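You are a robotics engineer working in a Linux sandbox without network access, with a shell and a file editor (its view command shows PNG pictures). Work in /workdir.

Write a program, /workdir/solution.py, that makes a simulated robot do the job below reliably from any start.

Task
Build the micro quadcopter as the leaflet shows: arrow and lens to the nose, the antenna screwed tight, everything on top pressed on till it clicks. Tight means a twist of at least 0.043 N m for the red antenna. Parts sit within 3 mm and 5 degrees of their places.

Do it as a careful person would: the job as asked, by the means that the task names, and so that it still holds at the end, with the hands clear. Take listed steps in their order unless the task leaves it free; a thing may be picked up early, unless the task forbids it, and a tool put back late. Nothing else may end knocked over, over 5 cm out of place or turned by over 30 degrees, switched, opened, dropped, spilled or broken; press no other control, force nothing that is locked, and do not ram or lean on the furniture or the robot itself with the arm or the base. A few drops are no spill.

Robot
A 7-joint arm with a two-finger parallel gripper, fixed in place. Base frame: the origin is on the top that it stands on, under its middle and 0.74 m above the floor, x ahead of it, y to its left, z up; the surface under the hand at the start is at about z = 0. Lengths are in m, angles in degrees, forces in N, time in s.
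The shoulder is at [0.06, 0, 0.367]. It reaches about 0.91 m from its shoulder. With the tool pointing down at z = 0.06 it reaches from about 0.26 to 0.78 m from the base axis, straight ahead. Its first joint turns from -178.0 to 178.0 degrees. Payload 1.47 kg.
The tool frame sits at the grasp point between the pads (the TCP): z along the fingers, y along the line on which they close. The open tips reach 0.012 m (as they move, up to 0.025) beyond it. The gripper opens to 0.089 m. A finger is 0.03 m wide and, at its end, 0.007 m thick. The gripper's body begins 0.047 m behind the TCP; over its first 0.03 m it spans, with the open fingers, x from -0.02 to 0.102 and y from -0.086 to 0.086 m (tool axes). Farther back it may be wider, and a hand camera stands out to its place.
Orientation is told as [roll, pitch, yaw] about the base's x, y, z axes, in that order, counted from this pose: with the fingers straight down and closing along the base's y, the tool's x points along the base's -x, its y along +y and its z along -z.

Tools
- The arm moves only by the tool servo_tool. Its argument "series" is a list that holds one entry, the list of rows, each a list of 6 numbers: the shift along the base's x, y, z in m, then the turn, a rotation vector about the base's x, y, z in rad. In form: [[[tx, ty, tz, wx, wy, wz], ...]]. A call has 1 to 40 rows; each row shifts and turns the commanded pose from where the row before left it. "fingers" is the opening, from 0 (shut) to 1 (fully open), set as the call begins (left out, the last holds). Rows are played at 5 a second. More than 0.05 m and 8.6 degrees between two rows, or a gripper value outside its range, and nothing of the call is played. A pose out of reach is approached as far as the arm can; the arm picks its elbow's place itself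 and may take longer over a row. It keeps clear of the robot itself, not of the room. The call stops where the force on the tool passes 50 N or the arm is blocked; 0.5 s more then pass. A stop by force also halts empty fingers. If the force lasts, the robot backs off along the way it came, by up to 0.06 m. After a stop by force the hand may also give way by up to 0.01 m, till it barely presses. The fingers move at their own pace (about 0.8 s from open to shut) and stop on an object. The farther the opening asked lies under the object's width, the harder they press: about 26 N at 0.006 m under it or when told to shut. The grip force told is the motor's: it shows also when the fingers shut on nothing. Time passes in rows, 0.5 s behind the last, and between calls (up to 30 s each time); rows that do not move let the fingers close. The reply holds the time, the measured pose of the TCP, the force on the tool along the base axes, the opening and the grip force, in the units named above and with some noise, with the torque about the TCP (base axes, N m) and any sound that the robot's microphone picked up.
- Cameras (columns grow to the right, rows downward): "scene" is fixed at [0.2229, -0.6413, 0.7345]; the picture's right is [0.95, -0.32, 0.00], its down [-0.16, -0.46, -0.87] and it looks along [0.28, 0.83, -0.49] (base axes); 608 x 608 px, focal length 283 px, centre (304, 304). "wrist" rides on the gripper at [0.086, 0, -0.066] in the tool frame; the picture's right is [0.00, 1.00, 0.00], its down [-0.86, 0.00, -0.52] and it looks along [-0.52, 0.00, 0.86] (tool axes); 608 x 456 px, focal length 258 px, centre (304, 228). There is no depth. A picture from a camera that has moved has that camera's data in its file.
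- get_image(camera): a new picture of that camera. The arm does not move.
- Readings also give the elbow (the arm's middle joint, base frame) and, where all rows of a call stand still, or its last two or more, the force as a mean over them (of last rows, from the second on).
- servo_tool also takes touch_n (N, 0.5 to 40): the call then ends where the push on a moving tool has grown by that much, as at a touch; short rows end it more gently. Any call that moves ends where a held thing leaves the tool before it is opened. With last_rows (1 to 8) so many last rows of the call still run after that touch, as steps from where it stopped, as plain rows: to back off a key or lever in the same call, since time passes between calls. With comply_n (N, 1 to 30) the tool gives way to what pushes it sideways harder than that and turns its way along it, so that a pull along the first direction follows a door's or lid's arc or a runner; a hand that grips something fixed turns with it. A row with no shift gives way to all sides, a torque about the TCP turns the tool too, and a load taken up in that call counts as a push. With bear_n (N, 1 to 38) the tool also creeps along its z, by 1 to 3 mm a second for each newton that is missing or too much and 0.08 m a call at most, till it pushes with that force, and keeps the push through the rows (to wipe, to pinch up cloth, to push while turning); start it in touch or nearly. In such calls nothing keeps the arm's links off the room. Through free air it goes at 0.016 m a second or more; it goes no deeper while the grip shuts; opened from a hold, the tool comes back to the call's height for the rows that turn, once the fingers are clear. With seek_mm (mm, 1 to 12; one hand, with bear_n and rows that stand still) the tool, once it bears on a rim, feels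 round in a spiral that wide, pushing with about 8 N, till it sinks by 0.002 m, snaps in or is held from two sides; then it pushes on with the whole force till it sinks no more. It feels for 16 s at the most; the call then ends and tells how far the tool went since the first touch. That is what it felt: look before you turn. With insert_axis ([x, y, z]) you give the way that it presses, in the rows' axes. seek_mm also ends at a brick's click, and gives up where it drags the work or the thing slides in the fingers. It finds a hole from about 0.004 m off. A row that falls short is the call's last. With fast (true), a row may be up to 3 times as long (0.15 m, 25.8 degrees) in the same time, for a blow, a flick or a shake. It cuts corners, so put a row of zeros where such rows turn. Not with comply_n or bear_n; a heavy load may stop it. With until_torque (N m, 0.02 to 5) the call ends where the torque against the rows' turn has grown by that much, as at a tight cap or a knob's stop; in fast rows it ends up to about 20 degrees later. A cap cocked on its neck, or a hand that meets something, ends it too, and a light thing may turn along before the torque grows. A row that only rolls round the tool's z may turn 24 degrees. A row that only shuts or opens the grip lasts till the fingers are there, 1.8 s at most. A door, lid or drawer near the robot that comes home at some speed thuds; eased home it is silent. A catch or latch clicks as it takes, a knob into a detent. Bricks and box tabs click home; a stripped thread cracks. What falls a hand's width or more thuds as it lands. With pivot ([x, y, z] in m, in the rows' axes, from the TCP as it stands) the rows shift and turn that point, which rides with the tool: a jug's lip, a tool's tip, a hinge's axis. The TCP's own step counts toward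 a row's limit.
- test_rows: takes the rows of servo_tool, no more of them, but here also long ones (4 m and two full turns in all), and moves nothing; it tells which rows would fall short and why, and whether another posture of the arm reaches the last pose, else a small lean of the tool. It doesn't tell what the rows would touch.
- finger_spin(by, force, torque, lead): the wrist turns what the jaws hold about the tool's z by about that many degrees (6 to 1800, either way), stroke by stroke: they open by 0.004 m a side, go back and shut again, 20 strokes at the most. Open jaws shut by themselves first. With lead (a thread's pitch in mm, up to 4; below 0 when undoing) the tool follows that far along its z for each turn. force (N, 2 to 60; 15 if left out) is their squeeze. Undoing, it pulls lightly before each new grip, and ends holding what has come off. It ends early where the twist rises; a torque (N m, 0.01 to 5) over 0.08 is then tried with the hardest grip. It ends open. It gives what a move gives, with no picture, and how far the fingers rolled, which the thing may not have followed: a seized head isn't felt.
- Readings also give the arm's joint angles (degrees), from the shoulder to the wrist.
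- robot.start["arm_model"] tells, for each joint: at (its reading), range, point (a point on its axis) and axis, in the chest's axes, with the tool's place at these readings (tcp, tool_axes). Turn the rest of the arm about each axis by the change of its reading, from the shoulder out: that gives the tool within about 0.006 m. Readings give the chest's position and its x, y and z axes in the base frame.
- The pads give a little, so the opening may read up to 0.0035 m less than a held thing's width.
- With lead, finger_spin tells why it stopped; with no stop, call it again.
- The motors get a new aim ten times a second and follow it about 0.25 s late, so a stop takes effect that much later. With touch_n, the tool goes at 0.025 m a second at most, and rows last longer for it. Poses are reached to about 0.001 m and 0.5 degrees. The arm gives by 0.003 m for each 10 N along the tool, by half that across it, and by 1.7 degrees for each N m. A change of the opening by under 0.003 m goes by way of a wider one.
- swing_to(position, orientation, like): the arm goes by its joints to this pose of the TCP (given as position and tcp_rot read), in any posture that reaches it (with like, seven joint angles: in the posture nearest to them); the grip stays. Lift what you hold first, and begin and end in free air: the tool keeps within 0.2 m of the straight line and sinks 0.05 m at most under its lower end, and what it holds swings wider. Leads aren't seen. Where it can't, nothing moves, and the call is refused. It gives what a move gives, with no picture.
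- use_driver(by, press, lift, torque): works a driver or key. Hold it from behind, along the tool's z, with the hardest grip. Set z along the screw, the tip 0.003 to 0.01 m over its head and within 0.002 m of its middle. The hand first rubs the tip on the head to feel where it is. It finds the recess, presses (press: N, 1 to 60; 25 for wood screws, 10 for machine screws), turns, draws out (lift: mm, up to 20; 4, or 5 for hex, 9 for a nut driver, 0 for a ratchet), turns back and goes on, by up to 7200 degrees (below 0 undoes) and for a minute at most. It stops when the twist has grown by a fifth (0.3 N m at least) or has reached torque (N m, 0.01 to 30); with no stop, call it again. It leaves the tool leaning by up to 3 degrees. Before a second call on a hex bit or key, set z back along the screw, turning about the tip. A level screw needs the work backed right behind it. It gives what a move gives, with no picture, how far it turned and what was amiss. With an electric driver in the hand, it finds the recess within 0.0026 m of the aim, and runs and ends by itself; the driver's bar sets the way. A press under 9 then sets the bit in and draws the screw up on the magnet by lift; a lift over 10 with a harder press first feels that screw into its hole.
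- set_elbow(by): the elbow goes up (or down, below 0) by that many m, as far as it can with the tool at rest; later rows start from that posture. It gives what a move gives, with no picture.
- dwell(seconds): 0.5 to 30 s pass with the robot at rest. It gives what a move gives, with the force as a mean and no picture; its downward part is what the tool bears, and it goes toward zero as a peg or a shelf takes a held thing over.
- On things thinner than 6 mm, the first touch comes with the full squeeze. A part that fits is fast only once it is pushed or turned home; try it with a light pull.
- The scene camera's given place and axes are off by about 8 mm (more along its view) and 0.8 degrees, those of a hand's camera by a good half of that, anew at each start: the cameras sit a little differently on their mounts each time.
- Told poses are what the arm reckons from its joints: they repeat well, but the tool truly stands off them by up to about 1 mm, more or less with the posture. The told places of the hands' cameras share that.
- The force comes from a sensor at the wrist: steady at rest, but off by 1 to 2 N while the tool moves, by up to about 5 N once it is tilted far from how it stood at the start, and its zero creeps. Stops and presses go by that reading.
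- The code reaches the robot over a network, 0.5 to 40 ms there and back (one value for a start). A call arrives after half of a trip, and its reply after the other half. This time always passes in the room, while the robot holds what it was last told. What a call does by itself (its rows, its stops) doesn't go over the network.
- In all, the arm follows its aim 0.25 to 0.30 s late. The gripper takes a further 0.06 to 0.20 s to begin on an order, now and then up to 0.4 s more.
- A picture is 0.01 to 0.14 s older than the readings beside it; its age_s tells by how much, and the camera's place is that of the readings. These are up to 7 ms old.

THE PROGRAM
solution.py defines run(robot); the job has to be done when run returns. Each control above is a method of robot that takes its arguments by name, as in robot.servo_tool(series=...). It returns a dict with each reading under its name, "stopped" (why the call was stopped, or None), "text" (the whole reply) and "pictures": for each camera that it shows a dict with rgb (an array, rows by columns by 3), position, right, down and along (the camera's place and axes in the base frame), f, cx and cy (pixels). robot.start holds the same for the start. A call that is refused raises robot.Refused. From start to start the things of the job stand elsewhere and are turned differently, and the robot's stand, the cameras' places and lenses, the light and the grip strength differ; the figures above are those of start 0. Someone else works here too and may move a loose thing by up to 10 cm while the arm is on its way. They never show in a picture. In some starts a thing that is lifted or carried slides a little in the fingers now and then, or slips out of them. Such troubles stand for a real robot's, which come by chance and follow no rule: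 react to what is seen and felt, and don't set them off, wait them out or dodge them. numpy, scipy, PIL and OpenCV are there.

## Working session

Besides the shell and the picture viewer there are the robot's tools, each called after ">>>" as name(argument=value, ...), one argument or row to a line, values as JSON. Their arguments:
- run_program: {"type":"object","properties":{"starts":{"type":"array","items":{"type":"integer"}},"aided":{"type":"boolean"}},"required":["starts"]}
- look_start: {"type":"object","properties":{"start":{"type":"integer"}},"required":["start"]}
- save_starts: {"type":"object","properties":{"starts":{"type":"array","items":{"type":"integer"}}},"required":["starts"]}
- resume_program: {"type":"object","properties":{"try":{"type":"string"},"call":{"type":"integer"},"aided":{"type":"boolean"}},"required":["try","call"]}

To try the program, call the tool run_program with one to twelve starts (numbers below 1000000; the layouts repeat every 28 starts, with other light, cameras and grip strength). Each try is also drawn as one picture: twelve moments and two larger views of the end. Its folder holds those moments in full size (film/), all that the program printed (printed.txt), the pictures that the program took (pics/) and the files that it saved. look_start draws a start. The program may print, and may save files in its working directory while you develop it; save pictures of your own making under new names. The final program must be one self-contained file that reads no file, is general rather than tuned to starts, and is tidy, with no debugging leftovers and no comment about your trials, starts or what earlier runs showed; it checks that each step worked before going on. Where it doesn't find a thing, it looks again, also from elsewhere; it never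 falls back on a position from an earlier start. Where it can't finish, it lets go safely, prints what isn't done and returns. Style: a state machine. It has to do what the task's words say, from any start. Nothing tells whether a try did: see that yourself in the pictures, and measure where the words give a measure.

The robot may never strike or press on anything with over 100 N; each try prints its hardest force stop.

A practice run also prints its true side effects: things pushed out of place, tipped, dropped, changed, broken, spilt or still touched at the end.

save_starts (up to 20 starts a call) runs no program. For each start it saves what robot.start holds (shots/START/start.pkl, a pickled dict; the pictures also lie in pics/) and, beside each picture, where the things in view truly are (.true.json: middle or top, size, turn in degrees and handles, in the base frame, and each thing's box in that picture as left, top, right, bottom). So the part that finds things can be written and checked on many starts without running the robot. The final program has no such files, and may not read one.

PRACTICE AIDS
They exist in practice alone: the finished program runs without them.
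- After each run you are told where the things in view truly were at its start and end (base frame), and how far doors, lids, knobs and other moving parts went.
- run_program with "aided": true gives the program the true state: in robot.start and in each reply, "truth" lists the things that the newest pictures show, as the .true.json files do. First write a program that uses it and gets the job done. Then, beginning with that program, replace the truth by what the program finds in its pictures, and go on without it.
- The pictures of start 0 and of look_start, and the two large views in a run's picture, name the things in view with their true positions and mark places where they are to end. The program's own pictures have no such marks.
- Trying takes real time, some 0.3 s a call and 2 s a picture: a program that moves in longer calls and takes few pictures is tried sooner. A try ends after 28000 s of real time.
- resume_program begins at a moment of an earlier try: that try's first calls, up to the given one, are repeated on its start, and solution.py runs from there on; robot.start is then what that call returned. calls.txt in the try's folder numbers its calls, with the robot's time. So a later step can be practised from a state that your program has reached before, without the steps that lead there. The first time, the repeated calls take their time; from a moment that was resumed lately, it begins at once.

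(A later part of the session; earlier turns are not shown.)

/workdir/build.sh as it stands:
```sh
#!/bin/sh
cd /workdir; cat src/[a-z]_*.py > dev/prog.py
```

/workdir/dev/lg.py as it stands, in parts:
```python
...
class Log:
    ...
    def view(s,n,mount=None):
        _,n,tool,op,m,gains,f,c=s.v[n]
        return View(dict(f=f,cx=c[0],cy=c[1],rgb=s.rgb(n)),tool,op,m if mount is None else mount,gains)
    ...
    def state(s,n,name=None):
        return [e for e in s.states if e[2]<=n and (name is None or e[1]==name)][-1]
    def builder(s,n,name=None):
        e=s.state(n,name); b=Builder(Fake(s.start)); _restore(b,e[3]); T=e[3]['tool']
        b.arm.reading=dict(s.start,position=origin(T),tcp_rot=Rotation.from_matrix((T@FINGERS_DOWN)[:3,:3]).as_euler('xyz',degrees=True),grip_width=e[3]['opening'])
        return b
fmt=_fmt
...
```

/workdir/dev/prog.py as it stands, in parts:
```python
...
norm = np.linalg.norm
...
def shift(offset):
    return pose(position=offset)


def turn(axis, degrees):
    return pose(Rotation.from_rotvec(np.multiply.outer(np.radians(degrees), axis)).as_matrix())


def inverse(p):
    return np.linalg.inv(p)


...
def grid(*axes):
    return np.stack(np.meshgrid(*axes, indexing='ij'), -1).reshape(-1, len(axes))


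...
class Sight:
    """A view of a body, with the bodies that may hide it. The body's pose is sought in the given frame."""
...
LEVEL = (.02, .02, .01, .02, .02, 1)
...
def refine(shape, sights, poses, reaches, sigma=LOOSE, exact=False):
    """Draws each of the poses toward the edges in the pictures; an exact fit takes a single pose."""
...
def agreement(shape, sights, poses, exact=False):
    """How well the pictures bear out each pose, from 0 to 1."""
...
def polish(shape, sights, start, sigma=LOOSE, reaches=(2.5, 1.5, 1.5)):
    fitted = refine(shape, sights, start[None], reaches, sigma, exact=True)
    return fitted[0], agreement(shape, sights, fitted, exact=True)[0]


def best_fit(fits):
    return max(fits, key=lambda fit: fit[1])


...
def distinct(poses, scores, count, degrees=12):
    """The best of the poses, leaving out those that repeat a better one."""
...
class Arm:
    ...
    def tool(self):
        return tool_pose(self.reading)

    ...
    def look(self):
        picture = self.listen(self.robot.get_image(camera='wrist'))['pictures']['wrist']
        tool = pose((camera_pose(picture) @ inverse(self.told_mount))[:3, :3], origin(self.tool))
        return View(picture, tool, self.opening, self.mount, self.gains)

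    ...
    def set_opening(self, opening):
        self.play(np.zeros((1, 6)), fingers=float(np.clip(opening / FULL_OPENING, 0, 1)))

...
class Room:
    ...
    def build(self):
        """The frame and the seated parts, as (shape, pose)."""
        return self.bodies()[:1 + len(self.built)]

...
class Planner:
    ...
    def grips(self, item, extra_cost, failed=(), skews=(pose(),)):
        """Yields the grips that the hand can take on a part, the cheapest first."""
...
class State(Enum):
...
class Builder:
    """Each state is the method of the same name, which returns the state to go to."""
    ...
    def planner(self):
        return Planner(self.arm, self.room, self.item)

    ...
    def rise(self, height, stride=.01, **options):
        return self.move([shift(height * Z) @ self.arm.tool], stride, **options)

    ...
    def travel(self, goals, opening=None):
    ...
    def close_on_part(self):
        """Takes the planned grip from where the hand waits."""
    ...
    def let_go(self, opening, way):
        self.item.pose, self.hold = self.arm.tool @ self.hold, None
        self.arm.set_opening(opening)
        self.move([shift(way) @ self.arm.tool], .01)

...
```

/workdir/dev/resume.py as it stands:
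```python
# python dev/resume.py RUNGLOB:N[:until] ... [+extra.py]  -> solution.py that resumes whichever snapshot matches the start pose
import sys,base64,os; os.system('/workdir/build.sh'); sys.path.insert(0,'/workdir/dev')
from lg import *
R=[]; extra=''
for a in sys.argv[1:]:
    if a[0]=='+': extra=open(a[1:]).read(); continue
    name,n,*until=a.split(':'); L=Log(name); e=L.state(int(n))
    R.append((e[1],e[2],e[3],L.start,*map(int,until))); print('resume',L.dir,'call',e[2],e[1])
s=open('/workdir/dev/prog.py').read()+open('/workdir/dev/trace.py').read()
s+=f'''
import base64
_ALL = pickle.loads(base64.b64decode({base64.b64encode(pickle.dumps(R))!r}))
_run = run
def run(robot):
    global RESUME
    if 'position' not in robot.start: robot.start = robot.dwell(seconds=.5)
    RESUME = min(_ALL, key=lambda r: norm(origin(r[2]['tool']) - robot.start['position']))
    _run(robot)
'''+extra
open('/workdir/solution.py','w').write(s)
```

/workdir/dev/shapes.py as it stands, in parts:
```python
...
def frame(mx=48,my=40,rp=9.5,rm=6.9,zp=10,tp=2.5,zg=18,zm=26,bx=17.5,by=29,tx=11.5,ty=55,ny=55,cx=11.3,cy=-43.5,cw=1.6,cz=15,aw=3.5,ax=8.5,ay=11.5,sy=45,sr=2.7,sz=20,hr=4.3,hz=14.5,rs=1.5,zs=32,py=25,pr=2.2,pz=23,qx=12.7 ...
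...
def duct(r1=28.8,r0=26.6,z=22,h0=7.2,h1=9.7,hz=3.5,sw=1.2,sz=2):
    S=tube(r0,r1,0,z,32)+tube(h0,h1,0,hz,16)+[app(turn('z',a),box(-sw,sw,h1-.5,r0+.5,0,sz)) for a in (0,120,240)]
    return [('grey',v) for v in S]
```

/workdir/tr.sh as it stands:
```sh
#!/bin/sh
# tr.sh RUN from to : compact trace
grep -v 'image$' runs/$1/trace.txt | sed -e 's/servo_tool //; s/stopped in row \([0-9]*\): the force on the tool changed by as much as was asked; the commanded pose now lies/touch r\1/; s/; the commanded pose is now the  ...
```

```bash
cd /workdir && ./tr.sh 023_start56 0 999 220; ./tr.sh 024_start69 0 999 220
```

```text
== screw #188 t=0 tries=0 built=4 antenna (210.0,231.7,18.0) tilt 0.0 yaw 125.7 score 0.80
  #189 t=259.3 26 p=[0.3762,0.3124,0.1177] rot=[-0.2,-0.6,94.2] F=[0.1,0.4,-0.1] w=0.0176 g=27.4 j=[68,19,-22,134,16,28,119]
  #190 t=260.5 1 {fingers: 0.314} p=[0.3763,0.3124,0.1176] rot=[-0.2,-0.5,94.3] F=[0.1,0.3,-0.1] w=0.0272 g=0.0 j=[68,19,-22,134,16,28,119]
  #191 t=261.2 1 p=[0.3763,0.3124,0.1176] rot=[-0.2,-0.5,94.3] F=[0.1,0.2,0.0] w=0.0272 g=0.1 j=[68,19,-22,134,16,28,119]
  #192 t=263.2 7 {touch_n: 3} p=[0.3753,0.3267,0.1176] rot=[0.1,-0.1,94.4] F=[0.1,0.2,-0.1] w=0.0272 g=0.1 j=[68,20,-22,132,15,30,120]
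  #193 t=301.0 finger_spin  {by: 540,torque: 0.058,lead: 0.7,force: 15} p=[0.3753,0.3256,0.1179] rot=[0.2,0.2,93.8] F=[-0.1,0.3,0.2] w=0.0264 g=0.0 j=[72,21,-24,132,17,30,120]
  #194 t=301.9 1 {touch_n: 3} p=[0.3748,0.3268,0.1181] rot=[-0.1,-0.2,93.8] F=[0.0,0.2,0.2] w=0.0264 g=0.0 j=[72,21,-24,132,17,30,120]
  #195 t=349.8 finger_spin  {by: 720,torque: 0.058,lead: 0.7,force: 15} p=[0.3749,0.3268,0.1169] rot=[-0.5,0.4,92.8] F=[-0.1,0.4,0.1] w=0.0264 g=0.0 j=[64,20,-17,132,11,29,126]
  #196 t=350.6 1 {touch_n: 3} p=[0.3751,0.326,0.118] rot=[-0.2,-0.4,92.9] F=[-0.3,0.4,0.2] w=0.0264 g=0.1 j=[64,20,-17,132,12,29,124]
  #197 t=374.1 finger_spin  {by: 360,torque: 0.058,lead: 0.7,force: 15} p=[0.3752,0.3263,0.118] rot=[-0.4,-0.2,157.4] F=[0.0,0.3,0.2] w=0.026 g=0.1 j=[52,19,-6,132,4,28,65] STOP the twist at the wrist rose to the torque 
  #198 t=374.9 1 {touch_n: 3} p=[0.3752,0.3264,0.1181] rot=[0.1,-0.3,157.4] F=[-0.2,0.1,0.1] w=0.0264 g=0.1 j=[52,19,-6,132,4,29,65]
  #199 t=386.4 finger_spin  {by: 360,torque: 0.058,lead: 0.7,force: 15} p=[0.375,0.3264,0.1178] rot=[0.1,0.1,154.7] F=[-0.2,0.1,0.4] w=0.026 g=0.1 j=[52,19,-6,132,4,29,68] STOP the twist at the wrist rose to the torque a
  #200 t=387.8 4 p=[0.3752,0.3266,0.158] rot=[0.1,0.1,154.7] F=[-0.4,0.3,0.0] w=0.026 g=0.0 j=[53,13,-7,132,2,35,70]
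== check #200 t=387.8 tries=0 built=4 antenna (375.3,326.0,47.2) tilt 0.2 yaw -24.9 score 0.80
  on_seat True clicked=True score 0.75 off (-0.3,-0.1,-0.1) tilt 0.5 yaw 0.6
== finish #201 t=387.8 tries=0 built=5 
  #203 t=390.9 10 {fingers: 1.0} p=[0.458,0.2811,0.2377] rot=[-0.1,0.1,179.9] F=[-0.5,0.1,0.6] w=0.0888 g=0.0 j=[44,10,-9,121,2,49,34]
== screw #191 t=0 tries=1 built=4 antenna (635.2,211.3,18.0) tilt 0.0 yaw -49.9 score 0.69
  #192 t=256.1 26 p=[0.4738,0.2742,0.1167] rot=[-0.6,-0.3,82.7] F=[0.1,0.2,0.0] w=0.0175 g=28.0 j=[48,25,-14,123,11,32,123]
  #193 t=257.2 1 {fingers: 0.314} p=[0.4738,0.2742,0.1167] rot=[-0.6,-0.3,82.8] F=[0.1,0.0,-0.2] w=0.0273 g=0.1 j=[48,25,-14,123,11,32,123]
  #194 t=258.0 1 p=[0.4738,0.2742,0.1167] rot=[-0.6,-0.3,82.8] F=[-0.2,-0.1,-0.1] w=0.0273 g=0.1 j=[48,25,-14,123,11,32,123]
  #195 t=259.1 3 {touch_n: 3} p=[0.4741,0.2784,0.1167] rot=[-0.2,0.0,82.8] F=[0.2,-0.1,-0.2] w=0.0273 g=0.1 j=[48,26,-14,122,11,33,123]
  #196 t=296.5 finger_spin  {by: 540,torque: 0.058,lead: 0.7,force: 15} p=[0.4742,0.2774,0.1158] rot=[0.5,0.2,82.5] F=[0.3,0.0,0.3] w=0.0262 g=0.1 j=[48,26,-14,121,11,34,123]
  #197 t=297.2 1 {touch_n: 3} p=[0.4751,0.2778,0.1168] rot=[0.1,-0.1,82.5] F=[0.1,-0.3,0.2] w=0.0262 g=0.0 j=[48,26,-14,122,11,33,123]
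  #198 t=345.3 finger_spin  {by: 720,torque: 0.058,lead: 0.7,force: 15} p=[0.4749,0.278,0.115] rot=[0.7,0.3,82.3] F=[0.0,0.4,0.0] w=0.0262 g=0.1 j=[48,27,-14,121,12,34,123]
  #199 t=346.0 1 {touch_n: 3} p=[0.4746,0.2783,0.1161] rot=[0.0,0.0,82.3] F=[-0.1,0.2,0.2] w=0.0262 g=0.0 j=[48,26,-14,122,11,33,124]
  #200 t=369.4 finger_spin  {by: 360,torque: 0.058,lead: 0.7,force: 15} p=[0.4741,0.2785,0.1157] rot=[-0.3,0.4,144.4] F=[-0.2,0.5,0.2] w=0.0262 g=0.0 j=[38,25,-4,122,2,32,68] STOP the twist at the wrist rose to the torqu
  #201 t=370.2 1 {touch_n: 3} p=[0.474,0.2784,0.1167] rot=[0.2,0.2,144.5] F=[-0.1,0.2,0.3] w=0.0262 g=0.1 j=[38,25,-4,122,2,33,68]
  #202 t=381.7 finger_spin  {by: 360,torque: 0.058,lead: 0.7,force: 15} p=[0.4746,0.2782,0.1166] rot=[0.0,-0.1,135.7] F=[-0.4,0.3,0.1] w=0.0262 g=0.1 j=[39,25,-5,122,4,33,75] STOP the twist at the wrist rose to the torqu
  #203 t=383.1 4 p=[0.4746,0.2777,0.1565] rot=[0.0,-0.1,135.7] F=[0.1,0.4,0.4] w=0.0262 g=0.1 j=[39,20,-6,122,3,38,76]
== check #203 t=383.1 tries=1 built=4 antenna (474.7,277.1,46.8) tilt 0.2 yaw -174.7 score 0.69
  on_seat True clicked=True score 0.72 off (0.3,-0.4,0.1) tilt 0.6 yaw 0.1
== finish #204 t=383.1 tries=0 built=5 
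  #206 t=386.4 12 {fingers: 1.0} p=[0.5598,0.2285,0.242] rot=[0.1,0.0,179.7] F=[-0.3,0.5,0.3] w=0.0886 g=0.0 j=[28,20,-4,105,1,55,24]
```

```bash
cd /workdir && cat > tmp/x_pull.py <<'E'

def grip(self):
    room = self.room
    prop = self.item
    self.item = duct = min((i for i in room.built if i.kind.name == 'duct'), key=lambda i: norm(i.centre - prop.centre))
    room.loose.remove(prop)
    self.plan = plan = next(self.planner().grips(duct, slant_cost))
    self.arm.set_opening(plan.opening)
    self.travel([shift(plan.way) @ duct.pose @ plan.tool])
    self.close_on_part()
    self.robot.dwell(seconds=1)
    for k in range(10):
        self.rise(.002)
        self.robot.dwell(seconds=.5)
    self.arm.look()
    self.rise(-.02, .003, touch_n=3)
    self.let_go(plan.opening, plan.way)
    self.arm.look()
    return State.FINISH
Builder.grip = grip
E
python dev/resume.py 022_start60:575 +tmp/x_pull.py
```

```text
resume /workdir/runs/022_start60 call 575 inspect
```

>>> resume_program(
  try="022_start60",
  call=575,
)

```text
start 60: the program ran to its end; ended at 968 s after 48 calls; force stops 0; side effects: none; picture: runs/025_start60/film.png
truly, at the start (base frame, m): green flight controller middle [0.776, 0.355, 0.007], turned 56.0 degrees; blue camera middle [0.639, 0.323, 0.028], turned -142.0 degrees; yellow cover middle [0.687, 0.436, 0.021], turned -69.0 degrees; slim purple battery middle [0.765, 0.159, 0.01], turned -177.0 degrees; red antenna middle [0.241, 0.236, 0.048], turned 45.0 degrees; white duct middle [0.233, 0.177, 0.029], turned 169.0 degrees; white duct middle [0.528, 0.083, 0.011], turned -60.0 degrees; white duct middle [0.322, 0.11, 0.02], turned 64.0 degrees; white duct middle [0.227, 0.297, 0.029], turned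 -169.0 degrees; orange propeller middle [0.392, 0.384, 0.025], turned 44.0 degrees; orange propeller middle [0.653, 0.15, 0.025], turned 79.0 degrees; green propeller middle [0.246, 0.102, 0.007], turned -97.0 degrees; green propeller middle [0.44, 0.116, 0.007], turned -69.0 degrees; carbon frame middle [0.425, 0.28, 0.042], turned 0.0 degrees; blue jig board middle [0.425, 0.28, 0.017], turned 0.0 degrees; quadcopter leaflet middle [0.409, 0.535, 0.133], turned 1.0 degrees
truly, at the end (base frame, m): blue camera middle [0.425, 0.229, 0.047], turned 0.0 degrees; yellow cover middle [0.425, 0.28, 0.05], turned 0.0 degrees; slim purple battery middle [0.425, 0.28, 0.066], turned 1.0 degrees; red antenna middle [0.425, 0.327, 0.072], turned 44.0 degrees; white duct middle [0.375, 0.238, 0.048], turned 124.0 degrees; white duct middle [0.475, 0.323, 0.049], turned 121.0 degrees; white duct middle [0.475, 0.238, 0.048], turned 1.0 degrees; white duct middle [0.375, 0.322, 0.048], turned 121.0 degrees; orange propeller middle [0.459, 0.333, 0.033], turned -108.0 degrees; orange propeller middle [0.375, 0.238, 0.058], turned 0.0 degrees; green propeller middle [0.375, 0.322, 0.058], turned -179.0 degrees; green propeller middle [0.475, 0.238, 0.058], turned 0.0 degrees; carbon frame middle [0.425, 0.28, 0.042], turned 0.0 degrees; blue jig board middle [0.425, 0.28, 0.017], turned 0.0 degrees; quadcopter leaflet middle [0.409, 0.535, 0.133], turned 1.0 degrees
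Not done: orange propeller.
clock 967.5 calls 623 cpu 4 rss 265
```

```bash
cd /workdir && ./tr.sh 025_start60 580 999 200
```

```text
  #580 t=917.7 28 {fingers: 1.0} p=[0.4753,0.3585,0.114] rot=[-13.1,15.1,-1.3] F=[-0.2,0.2,0.6] w=0.0888 g=0.0 j=[16,52,35,82,-27,75,-124]
  #583 t=927.1 40 {fingers: 1.0} p=[0.4524,0.3322,0.1195] rot=[0.2,-0.2,75.1] F=[-0.2,0.3,0.8] w=0.0888 g=0.1 j=[57,28,-17,118,14,36,135]
  #584 t=927.8 1 {fingers: 1.0} p=[0.4525,0.3321,0.1195] rot=[0.2,-0.2,75.1] F=[-0.3,0.3,0.8] w=0.0888 g=0.1 j=[57,28,-17,118,14,36,135]
  #587 t=931.1 10 {fingers: 1.0} p=[0.4563,0.3284,0.1195] rot=[0.2,0.1,135.1] F=[-0.1,0.4,0.7] w=0.0888 g=0.0 j=[45,27,-6,118,4,35,82]
== grip #588 t=931.1 tries=4 built=12 orange propeller (456.2,334.5,38.5) tilt 150.4 yaw -103.6 score 0.49
  #589 t=933.2 1 {fingers: 0.832} p=[0.4564,0.3285,0.1196] rot=[0.2,0.1,135.1] F=[-0.2,0.1,0.4] w=0.0739 g=0.0 j=[45,27,-6,118,4,35,82]
  #591 t=936.8 15 p=[0.4761,0.3233,0.1062] rot=[0.2,-0.1,-134.8] F=[0.1,-0.3,0.8] w=0.0739 g=0.1 j=[30,31,8,115,-7,35,-2]
  #593 t=939.1 9 {touch_n: 4} p=[0.4759,0.323,0.0665] rot=[0.2,-0.1,-134.9] F=[-0.4,0.4,0.6] w=0.0739 g=0.1 j=[31,36,7,114,-8,30,-2]
  #594 t=939.9 1 {touch_n: 4} p=[0.4756,0.323,0.0664] rot=[0.1,-0.1,-134.9] F=[-0.2,0.1,0.7] w=0.0739 g=0.0 j=[31,36,7,114,-8,30,-2]
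  #595 t=941.6 1 {fingers: 0.0} p=[0.475,0.3223,0.0665] rot=[0.0,0.1,-134.9] F=[-0.1,0.0,0.6] w=0.0568 g=28.1 j=[31,36,7,115,-8,30,-2]
  #596 t=943.1 dwell  {seconds: 1} p=[0.475,0.3223,0.0665] rot=[0.0,0.1,-134.9] F=[0.0,0.2,0.8] w=0.0568 g=27.6 j=[31,36,7,115,-8,30,-2]
  #597 t=943.9 1 p=[0.4753,0.3224,0.0688] rot=[0.0,0.1,-134.9] F=[0.0,0.3,1.0] w=0.0568 g=28.2 j=[31,36,7,115,-8,30,-2] HEARD pop
  #598 t=944.9 dwell  {seconds: 0.5} p=[0.4754,0.3225,0.069] rot=[0.0,0.1,-134.9] F=[-0.3,0.3,0.5] w=0.0568 g=27.9 j=[31,36,7,115,-8,30,-2]
  #599 t=945.6 1 p=[0.4752,0.3225,0.0709] rot=[0.0,0.1,-134.9] F=[-0.1,0.1,0.5] w=0.0568 g=28.1 j=[31,36,7,115,-8,30,-2]
  #600 t=946.6 dwell  {seconds: 0.5} p=[0.4752,0.3225,0.0708] rot=[0.0,0.1,-134.9] F=[-0.1,-0.1,0.4] w=0.0568 g=27.8 j=[31,36,7,115,-8,30,-2]
  #601 t=947.4 1 p=[0.4756,0.3225,0.0731] rot=[0.0,0.1,-134.9] F=[-0.4,0.0,0.5] w=0.0568 g=27.7 j=[31,35,7,115,-8,30,-2]
  #602 t=948.4 dwell  {seconds: 0.5} p=[0.4758,0.3226,0.0731] rot=[0.0,0.1,-134.9] F=[-0.4,-0.3,0.7] w=0.0568 g=27.6 j=[31,35,7,115,-8,30,-2]
  #603 t=949.1 1 p=[0.4752,0.3222,0.0752] rot=[0.0,0.0,-134.9] F=[-0.4,0.1,0.7] w=0.0568 g=27.9 j=[31,35,7,115,-8,31,-2]
  #604 t=950.1 dwell  {seconds: 0.5} p=[0.4755,0.3224,0.0753] rot=[0.0,0.1,-134.9] F=[-0.5,0.2,0.3] w=0.0568 g=27.8 j=[31,35,7,115,-8,31,-2]
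  #605 t=950.9 1 p=[0.4757,0.3226,0.0772] rot=[0.0,0.1,-134.9] F=[-0.4,0.1,0.4] w=0.0568 g=27.5 j=[31,35,7,115,-8,31,-2]
  #606 t=951.9 dwell  {seconds: 0.5} p=[0.4758,0.3226,0.0771] rot=[0.0,0.1,-134.9] F=[-0.3,0.2,0.4] w=0.0568 g=27.3 j=[31,35,7,115,-8,31,-2]
  #607 t=952.6 1 p=[0.4754,0.3224,0.0793] rot=[0.0,0.0,-134.9] F=[0.0,0.1,0.4] w=0.0568 g=27.9 j=[31,34,7,115,-8,31,-2]
  #608 t=953.6 dwell  {seconds: 0.5} p=[0.4755,0.3225,0.0793] rot=[0.0,0.1,-134.9] F=[-0.4,0.2,0.5] w=0.0568 g=27.6 j=[31,34,7,115,-8,31,-2]
  #609 t=954.4 1 p=[0.4756,0.3225,0.0812] rot=[0.0,0.0,-134.9] F=[-0.3,0.2,0.6] w=0.0568 g=27.9 j=[31,34,7,115,-8,31,-2]
  #610 t=955.4 dwell  {seconds: 0.5} p=[0.4757,0.3226,0.0813] rot=[0.0,0.1,-134.9] F=[0.0,0.1,0.6] w=0.0568 g=27.0 j=[31,34,7,115,-8,31,-2]
  #611 t=956.1 1 p=[0.4758,0.3223,0.0833] rot=[0.0,0.1,-134.9] F=[-0.2,-0.1,0.7] w=0.0568 g=27.9 j=[31,34,7,115,-8,32,-2]
  #612 t=957.1 dwell  {seconds: 0.5} p=[0.4757,0.3223,0.0831] rot=[0.0,0.1,-134.9] F=[-0.1,0.1,0.7] w=0.0568 g=28.1 j=[31,34,7,115,-8,32,-2]
  #613 t=957.9 1 p=[0.4759,0.3226,0.0854] rot=[0.0,0.1,-134.9] F=[-0.2,0.1,0.6] w=0.0568 g=27.9 j=[31,34,7,115,-8,32,-2]
  #614 t=958.9 dwell  {seconds: 0.5} p=[0.476,0.3226,0.0854] rot=[0.0,0.1,-134.9] F=[0.0,0.3,0.5] w=0.0568 g=27.6 j=[31,34,7,115,-8,32,-2]
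  #615 t=959.6 1 p=[0.4757,0.3226,0.0876] rot=[0.0,0.1,-134.9] F=[-0.2,0.1,0.5] w=0.0568 g=28.0 j=[30,33,7,115,-8,32,-2]
  #616 t=960.6 dwell  {seconds: 0.5} p=[0.4757,0.3226,0.0875] rot=[0.0,0.1,-134.9] F=[-0.5,0.0,0.6] w=0.0568 g=28.2 j=[30,33,7,115,-8,32,-2]
  #618 t=962.8 7 {touch_n: 3} p=[0.4755,0.3226,0.0707] rot=[0.0,0.1,-134.9] F=[-0.6,0.0,0.8] w=0.0568 g=27.4 j=[31,36,7,115,-8,30,-2] STOP touch r7 on the rows line,as far along as the tool got
  #619 t=963.9 1 {fingers: 0.832} p=[0.4755,0.3226,0.0707] rot=[0.0,0.1,-134.9] F=[-0.3,0.1,0.8] w=0.0739 g=0.0 j=[31,36,7,115,-8,30,-2]
  #620 t=965.5 5 p=[0.4759,0.3227,0.1108] rot=[0.0,0.1,-134.8] F=[-0.5,0.4,0.4] w=0.0739 g=0.1 j=[30,30,8,115,-7,35,-2]
== finish #621 t=965.5 tries=4 built=12 duct (475.4,322.5,41.2) tilt 0.0 yaw -119.9 score 0.73
  #623 t=967.5 7 {fingers: 1.0} p=[0.4882,0.3372,0.2432] rot=[0.0,0.0,-134.9] F=[0.0,-0.1,0.6] w=0.0888 g=0.1 j=[29,19,10,107,-4,54,-4]
```

```bash
cd /workdir && ./build.sh && cat > tmp/f4.py <<'E'
import sys; sys.path.insert(0,'/workdir/dev')
from lg import *
def wide(room,sights):
    guesses=(shift(grid([-.008,0,.008],[-.008,0,.008],[0]))[:,None]@room.frame@turn(Z,[-20,-10,0,10,20])).reshape(-1,4,4)
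    poses=refine(room.frame_shape,sights,guesses,(8,6,4,3,2),LEVEL)
    poses=distinct(poses,agreement(room.frame_shape,sights,poses),3,3)
    return best_fit(polish(room.frame_shape,sights,p) for p in poses)
for name in sys.argv[1:]:
    L=Log(name); print(name)
    holds={e[1]:e for e in L.e if e[0]=='hold'}
    last=None
    for n in L.v:
        st=L.state(n-1)
        if st[1]!='seat' or n not in holds or st[2]==last: continue
        last=st[2]
        B=L.builder(n-1); room=B.room; v=L.view(n)
        S=[Sight(v,room.build()[1:]+[(B.item.kind.shape,v.tool@holds[n][3])])]
        f,s=polish(room.frame_shape,S,room.frame,(.001,.001,.0002,.0003,.0003,.01),(4,2.5,1.5,1.5))
        t=time.time(); g,s2=wide(room,S)
        print(n,B.item.kind.name,f'{s:.2f}',fmt(inverse(room.frame)@f),'| wide',f'{s2:.2f}',fmt(inverse(room.frame)@g),f'{time.time()-t:.1f}s')
E
export OMP_NUM_THREADS=1 OPENBLAS_NUM_THREADS=1; python tmp/f4.py 022_start56 022_start73 > tmp/o1.txt & python tmp/f4.py 022_start61 022_start64 > tmp/o2.txt; wait; cat tmp/o1.txt tmp/o2.txt
```

```text
022_start56
46 flight controller 0.54 (0.3,-0.1,0.0) tilt 0.0 yaw 0.0 | wide 0.55 (0.2,-0.1,0.0) tilt 0.4 yaw -0.1 0.5s
108 camera 0.52 (-0.4,-0.1,0.0) tilt 0.0 yaw -0.1 | wide 0.52 (-0.4,-0.5,0.3) tilt 0.1 yaw -0.1 0.4s
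137 cover 0.48 (0.4,-0.1,0.0) tilt 0.0 yaw 0.0 | wide 0.48 (0.3,-0.1,0.2) tilt 0.7 yaw -0.2 0.5s
162 battery 0.59 (-0.2,0.1,0.0) tilt 0.0 yaw -0.1 | wide 0.59 (-0.2,-0.1,0.4) tilt 0.2 yaw -0.1 0.4s
186 antenna 0.50 (0.1,-0.2,0.0) tilt 0.0 yaw 0.0 | wide 0.51 (-0.0,-0.6,-0.2) tilt 0.3 yaw 0.1 0.4s
221 antenna 0.17 (0.1,0.2,-0.0) tilt 0.0 yaw 0.0 | wide 0.52 (1.3,3.5,16.8) tilt 3.8 yaw -2.9 0.4s
260 antenna 0.12 (0.1,0.1,-0.0) tilt 0.0 yaw 0.0 | wide 0.20 (-7.9,-8.1,-1.2) tilt 3.6 yaw -10.0 0.4s
289 duct 0.18 (0.0,0.0,-0.0) tilt 0.0 yaw 0.0 | wide 0.50 (-15.3,2.3,0.3) tilt 0.3 yaw -16.8 0.4s
396 duct 0.13 (0.0,0.2,0.0) tilt 0.0 yaw -0.1 | wide 0.36 (-10.7,6.2,-0.9) tilt 1.4 yaw -14.2 0.4s
491 duct 0.14 (-0.0,-0.2,0.0) tilt 0.0 yaw -0.0 | wide 0.31 (-10.9,6.0,-2.2) tilt 0.2 yaw -12.6 0.4s
606 duct 0.13 (-0.0,-0.0,0.0) tilt 0.0 yaw -0.1 | wide 0.32 (-10.5,6.8,-2.5) tilt 0.2 yaw -12.2 0.4s
653 duct 0.09 (-0.4,0.2,0.0) tilt 0.0 yaw -0.1 | wide 0.24 (-8.3,1.2,-6.3) tilt 0.9 yaw -19.2 0.4s
700 duct 0.20 (0.0,-0.1,0.0) tilt 0.0 yaw 0.0 | wide 0.53 (-12.6,4.0,-0.3) tilt 0.2 yaw -15.3 0.4s
776 duct 0.14 (-0.2,0.0,-0.0) tilt 0.0 yaw 0.0 | wide 0.27 (-11.3,6.8,-3.3) tilt 1.1 yaw -12.3 0.4s
886 duct 0.14 (-0.1,-0.3,-0.0) tilt 0.0 yaw -0.1 | wide 0.24 (-10.5,2.3,0.4) tilt 1.5 yaw -12.2 0.4s
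938 duct 0.13 (0.1,-0.1,-0.0) tilt 0.0 yaw -0.0 | wide 0.24 (-9.4,6.7,2.1) tilt 0.4 yaw -18.0 0.3s
1049 duct 0.11 (0.1,-0.0,0.0) tilt 0.0 yaw -0.1 | wide 0.30 (-10.2,6.0,2.9) tilt 1.2 yaw -17.9 0.3s
1162 duct 0.11 (-0.0,-0.3,-0.0) tilt 0.0 yaw -0.0 | wide 0.34 (-11.3,5.7,2.4) tilt 0.7 yaw -16.8 0.3s
1274 duct 0.11 (0.1,-0.3,0.0) tilt 0.0 yaw 0.0 | wide 0.29 (-9.4,6.4,3.8) tilt 1.1 yaw -19.2 0.3s
1381 duct 0.09 (0.0,-0.0,0.0) tilt 0.0 yaw -0.0 | wide 0.27 (-8.1,6.4,6.3) tilt 1.0 yaw -20.4 0.3s
022_start73
47 flight controller 0.54 (0.1,0.2,-0.0) tilt 0.0 yaw -0.0 | wide 0.54 (0.0,0.2,-0.0) tilt 0.3 yaw -0.2 0.3s
81 camera 0.59 (-0.1,-0.3,0.0) tilt 0.0 yaw 0.1 | wide 0.59 (-0.1,-0.7,0.4) tilt 0.4 yaw -0.0 0.3s
108 cover 0.61 (0.1,0.0,-0.0) tilt 0.0 yaw -0.2 | wide 0.61 (0.0,-0.2,-0.2) tilt 0.2 yaw -0.2 0.3s
160 battery 0.59 (0.1,-0.7,-0.0) tilt 0.0 yaw 0.0 | wide 0.59 (0.1,-0.6,-0.2) tilt 0.1 yaw 0.0 0.3s
205 antenna 0.59 (0.2,0.7,-0.0) tilt 0.0 yaw 0.1 | wide 0.59 (0.1,0.7,-0.1) tilt 0.3 yaw 0.0 0.3s
240 duct 0.63 (-0.0,-0.3,-0.0) tilt 0.0 yaw 0.1 | wide 0.63 (-0.0,-0.4,0.1) tilt 0.1 yaw 0.1 0.3s
270 duct 0.19 (-0.4,-0.1,-0.0) tilt 0.0 yaw 0.0 | wide 0.18 (-13.3,12.0,2.1) tilt 2.2 yaw 11.8 0.3s
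301 duct 0.49 (-0.3,0.2,-0.0) tilt 0.0 yaw -0.4 | wide 0.49 (-0.0,0.3,-0.7) tilt 0.5 yaw -0.4 0.3s
333 duct 0.48 (-0.3,-0.2,0.0) tilt 0.0 yaw 0.0 | wide 0.48 (-0.3,-0.2,0.2) tilt 0.2 yaw 0.0 0.3s
358 orange propeller 0.56 (0.2,0.2,0.0) tilt 0.0 yaw 0.0 | wide 0.56 (0.2,0.3,-0.1) tilt 0.6 yaw -0.0 0.3s
384 green propeller 0.44 (0.1,0.2,-0.0) tilt 0.0 yaw 0.0 | wide 0.43 (0.3,0.4,0.3) tilt 0.3 yaw -0.0 0.3s
410 green propeller 0.22 (-0.2,-0.0,0.0) tilt 0.0 yaw 0.0 | wide 0.18 (11.9,-12.3,2.8) tilt 1.2 yaw 13.9 0.3s
505 orange propeller 0.18 (-0.0,-0.1,-0.0) tilt 0.0 yaw -0.1 | wide 0.10 (12.5,-5.9,2.8) tilt 2.3 yaw 26.1 0.3s
022_start61
47 flight controller 0.54 (-0.3,0.2,0.0) tilt 0.0 yaw 0.1 | wide 0.54 (-0.4,0.2,-0.1) tilt 0.4 yaw 0.0 0.4s
84 camera 0.50 (-0.0,-0.2,-0.0) tilt 0.0 yaw -0.1 | wide 0.51 (-0.0,-0.2,-1.0) tilt 0.8 yaw -0.2 0.4s
111 cover 0.36 (0.0,-0.3,-0.0) tilt 0.0 yaw -0.0 | wide 0.37 (-0.0,-0.4,-0.1) tilt 0.5 yaw -0.0 0.4s
140 battery 0.58 (0.4,-0.5,-0.0) tilt 0.0 yaw -0.0 | wide 0.58 (0.4,-0.5,-0.1) tilt 0.2 yaw -0.0 0.4s
165 antenna 0.54 (0.2,0.3,-0.0) tilt 0.0 yaw 0.1 | wide 0.53 (-0.1,-0.1,-0.4) tilt 0.5 yaw 0.0 0.4s
201 duct 0.41 (0.0,0.5,-0.0) tilt 0.0 yaw 0.1 | wide 0.39 (-0.3,0.6,-0.0) tilt 0.5 yaw -0.2 0.4s
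237 duct 0.45 (-0.1,-0.6,0.0) tilt 0.0 yaw -0.1 | wide 0.45 (-0.1,-0.6,0.1) tilt 0.3 yaw -0.0 0.4s
267 duct 0.09 (-0.1,0.2,0.0) tilt 0.0 yaw -0.0 | wide 0.10 (2.5,-3.2,8.8) tilt 2.6 yaw -23.2 0.4s
317 duct 0.13 (-0.2,0.4,0.0) tilt 0.0 yaw 0.1 | wide 0.11 (4.2,8.8,-5.0) tilt 1.1 yaw -11.6 0.4s
341 orange propeller 0.49 (-0.0,0.4,-0.0) tilt 0.0 yaw 0.1 | wide 0.50 (-0.1,0.8,-0.5) tilt 0.6 yaw 0.1 0.5s
366 green propeller 0.44 (-0.2,-0.2,-0.0) tilt 0.0 yaw -0.1 | wide 0.45 (-0.3,-0.4,-0.2) tilt 1.2 yaw -0.3 0.4s
392 green propeller 0.20 (0.0,0.4,0.0) tilt 0.0 yaw -0.0 | wide 0.14 (14.3,3.6,2.6) tilt 2.2 yaw 16.4 0.4s
418 orange propeller 0.21 (0.1,0.3,-0.0) tilt 0.0 yaw -0.0 | wide 0.22 (0.1,0.6,0.8) tilt 1.0 yaw -0.3 0.4s
022_start64
46 flight controller 0.56 (0.3,0.2,0.0) tilt 0.0 yaw 0.0 | wide 0.56 (0.2,0.2,0.1) tilt 0.3 yaw -0.0 0.3s
84 camera 0.63 (-0.4,-0.4,-0.0) tilt 0.0 yaw 0.0 | wide 0.63 (-0.5,-0.4,-0.2) tilt 0.4 yaw -0.0 0.3s
111 cover 0.46 (0.0,0.4,-0.0) tilt 0.0 yaw -0.1 | wide 0.46 (-0.1,0.5,0.0) tilt 0.3 yaw -0.2 0.3s
139 battery 0.59 (0.1,-0.8,0.0) tilt 0.0 yaw 0.0 | wide 0.59 (0.0,-0.9,-0.0) tilt 0.4 yaw -0.0 0.3s
166 antenna 0.61 (0.2,0.6,-0.0) tilt 0.0 yaw 0.1 | wide 0.61 (0.1,0.6,-0.1) tilt 0.3 yaw 0.0 0.3s
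201 duct 0.40 (0.1,-0.3,-0.0) tilt 0.0 yaw 0.1 | wide 0.40 (0.5,-0.1,-0.2) tilt 0.1 yaw 0.1 0.3s
233 duct 0.16 (0.3,0.1,0.0) tilt 0.0 yaw 0.1 | wide 0.17 (-0.3,0.2,-0.1) tilt 1.2 yaw -0.0 0.3s
265 duct 0.33 (-0.3,0.1,0.0) tilt 0.0 yaw -0.0 | wide 0.23 (6.2,-0.5,-7.5) tilt 1.4 yaw 9.5 0.3s
294 duct 0.39 (-0.0,-0.1,0.0) tilt 0.0 yaw 0.1 | wide 0.38 (0.1,-0.1,-0.3) tilt 0.1 yaw 0.0 0.3s
319 orange propeller 0.45 (0.1,-0.4,-0.0) tilt 0.0 yaw -0.2 | wide 0.45 (0.2,-0.5,0.3) tilt 0.2 yaw -0.3 0.3s
345 green propeller 0.43 (-0.3,0.3,-0.0) tilt 0.0 yaw 0.2 | wide 0.42 (-0.2,0.3,-0.0) tilt 0.6 yaw 0.1 0.3s
369 green propeller 0.21 (0.2,0.0,-0.0) tilt 0.0 yaw -0.0 | wide 0.15 (9.5,0.9,-0.9) tilt 0.8 yaw 12.6 0.3s
395 orange propeller 0.17 (0.5,-0.1,-0.0) tilt 0.0 yaw -0.1 | wide 0.14 (1.3,-0.9,-2.3) tilt 6.1 yaw -1.4 0.3s
```

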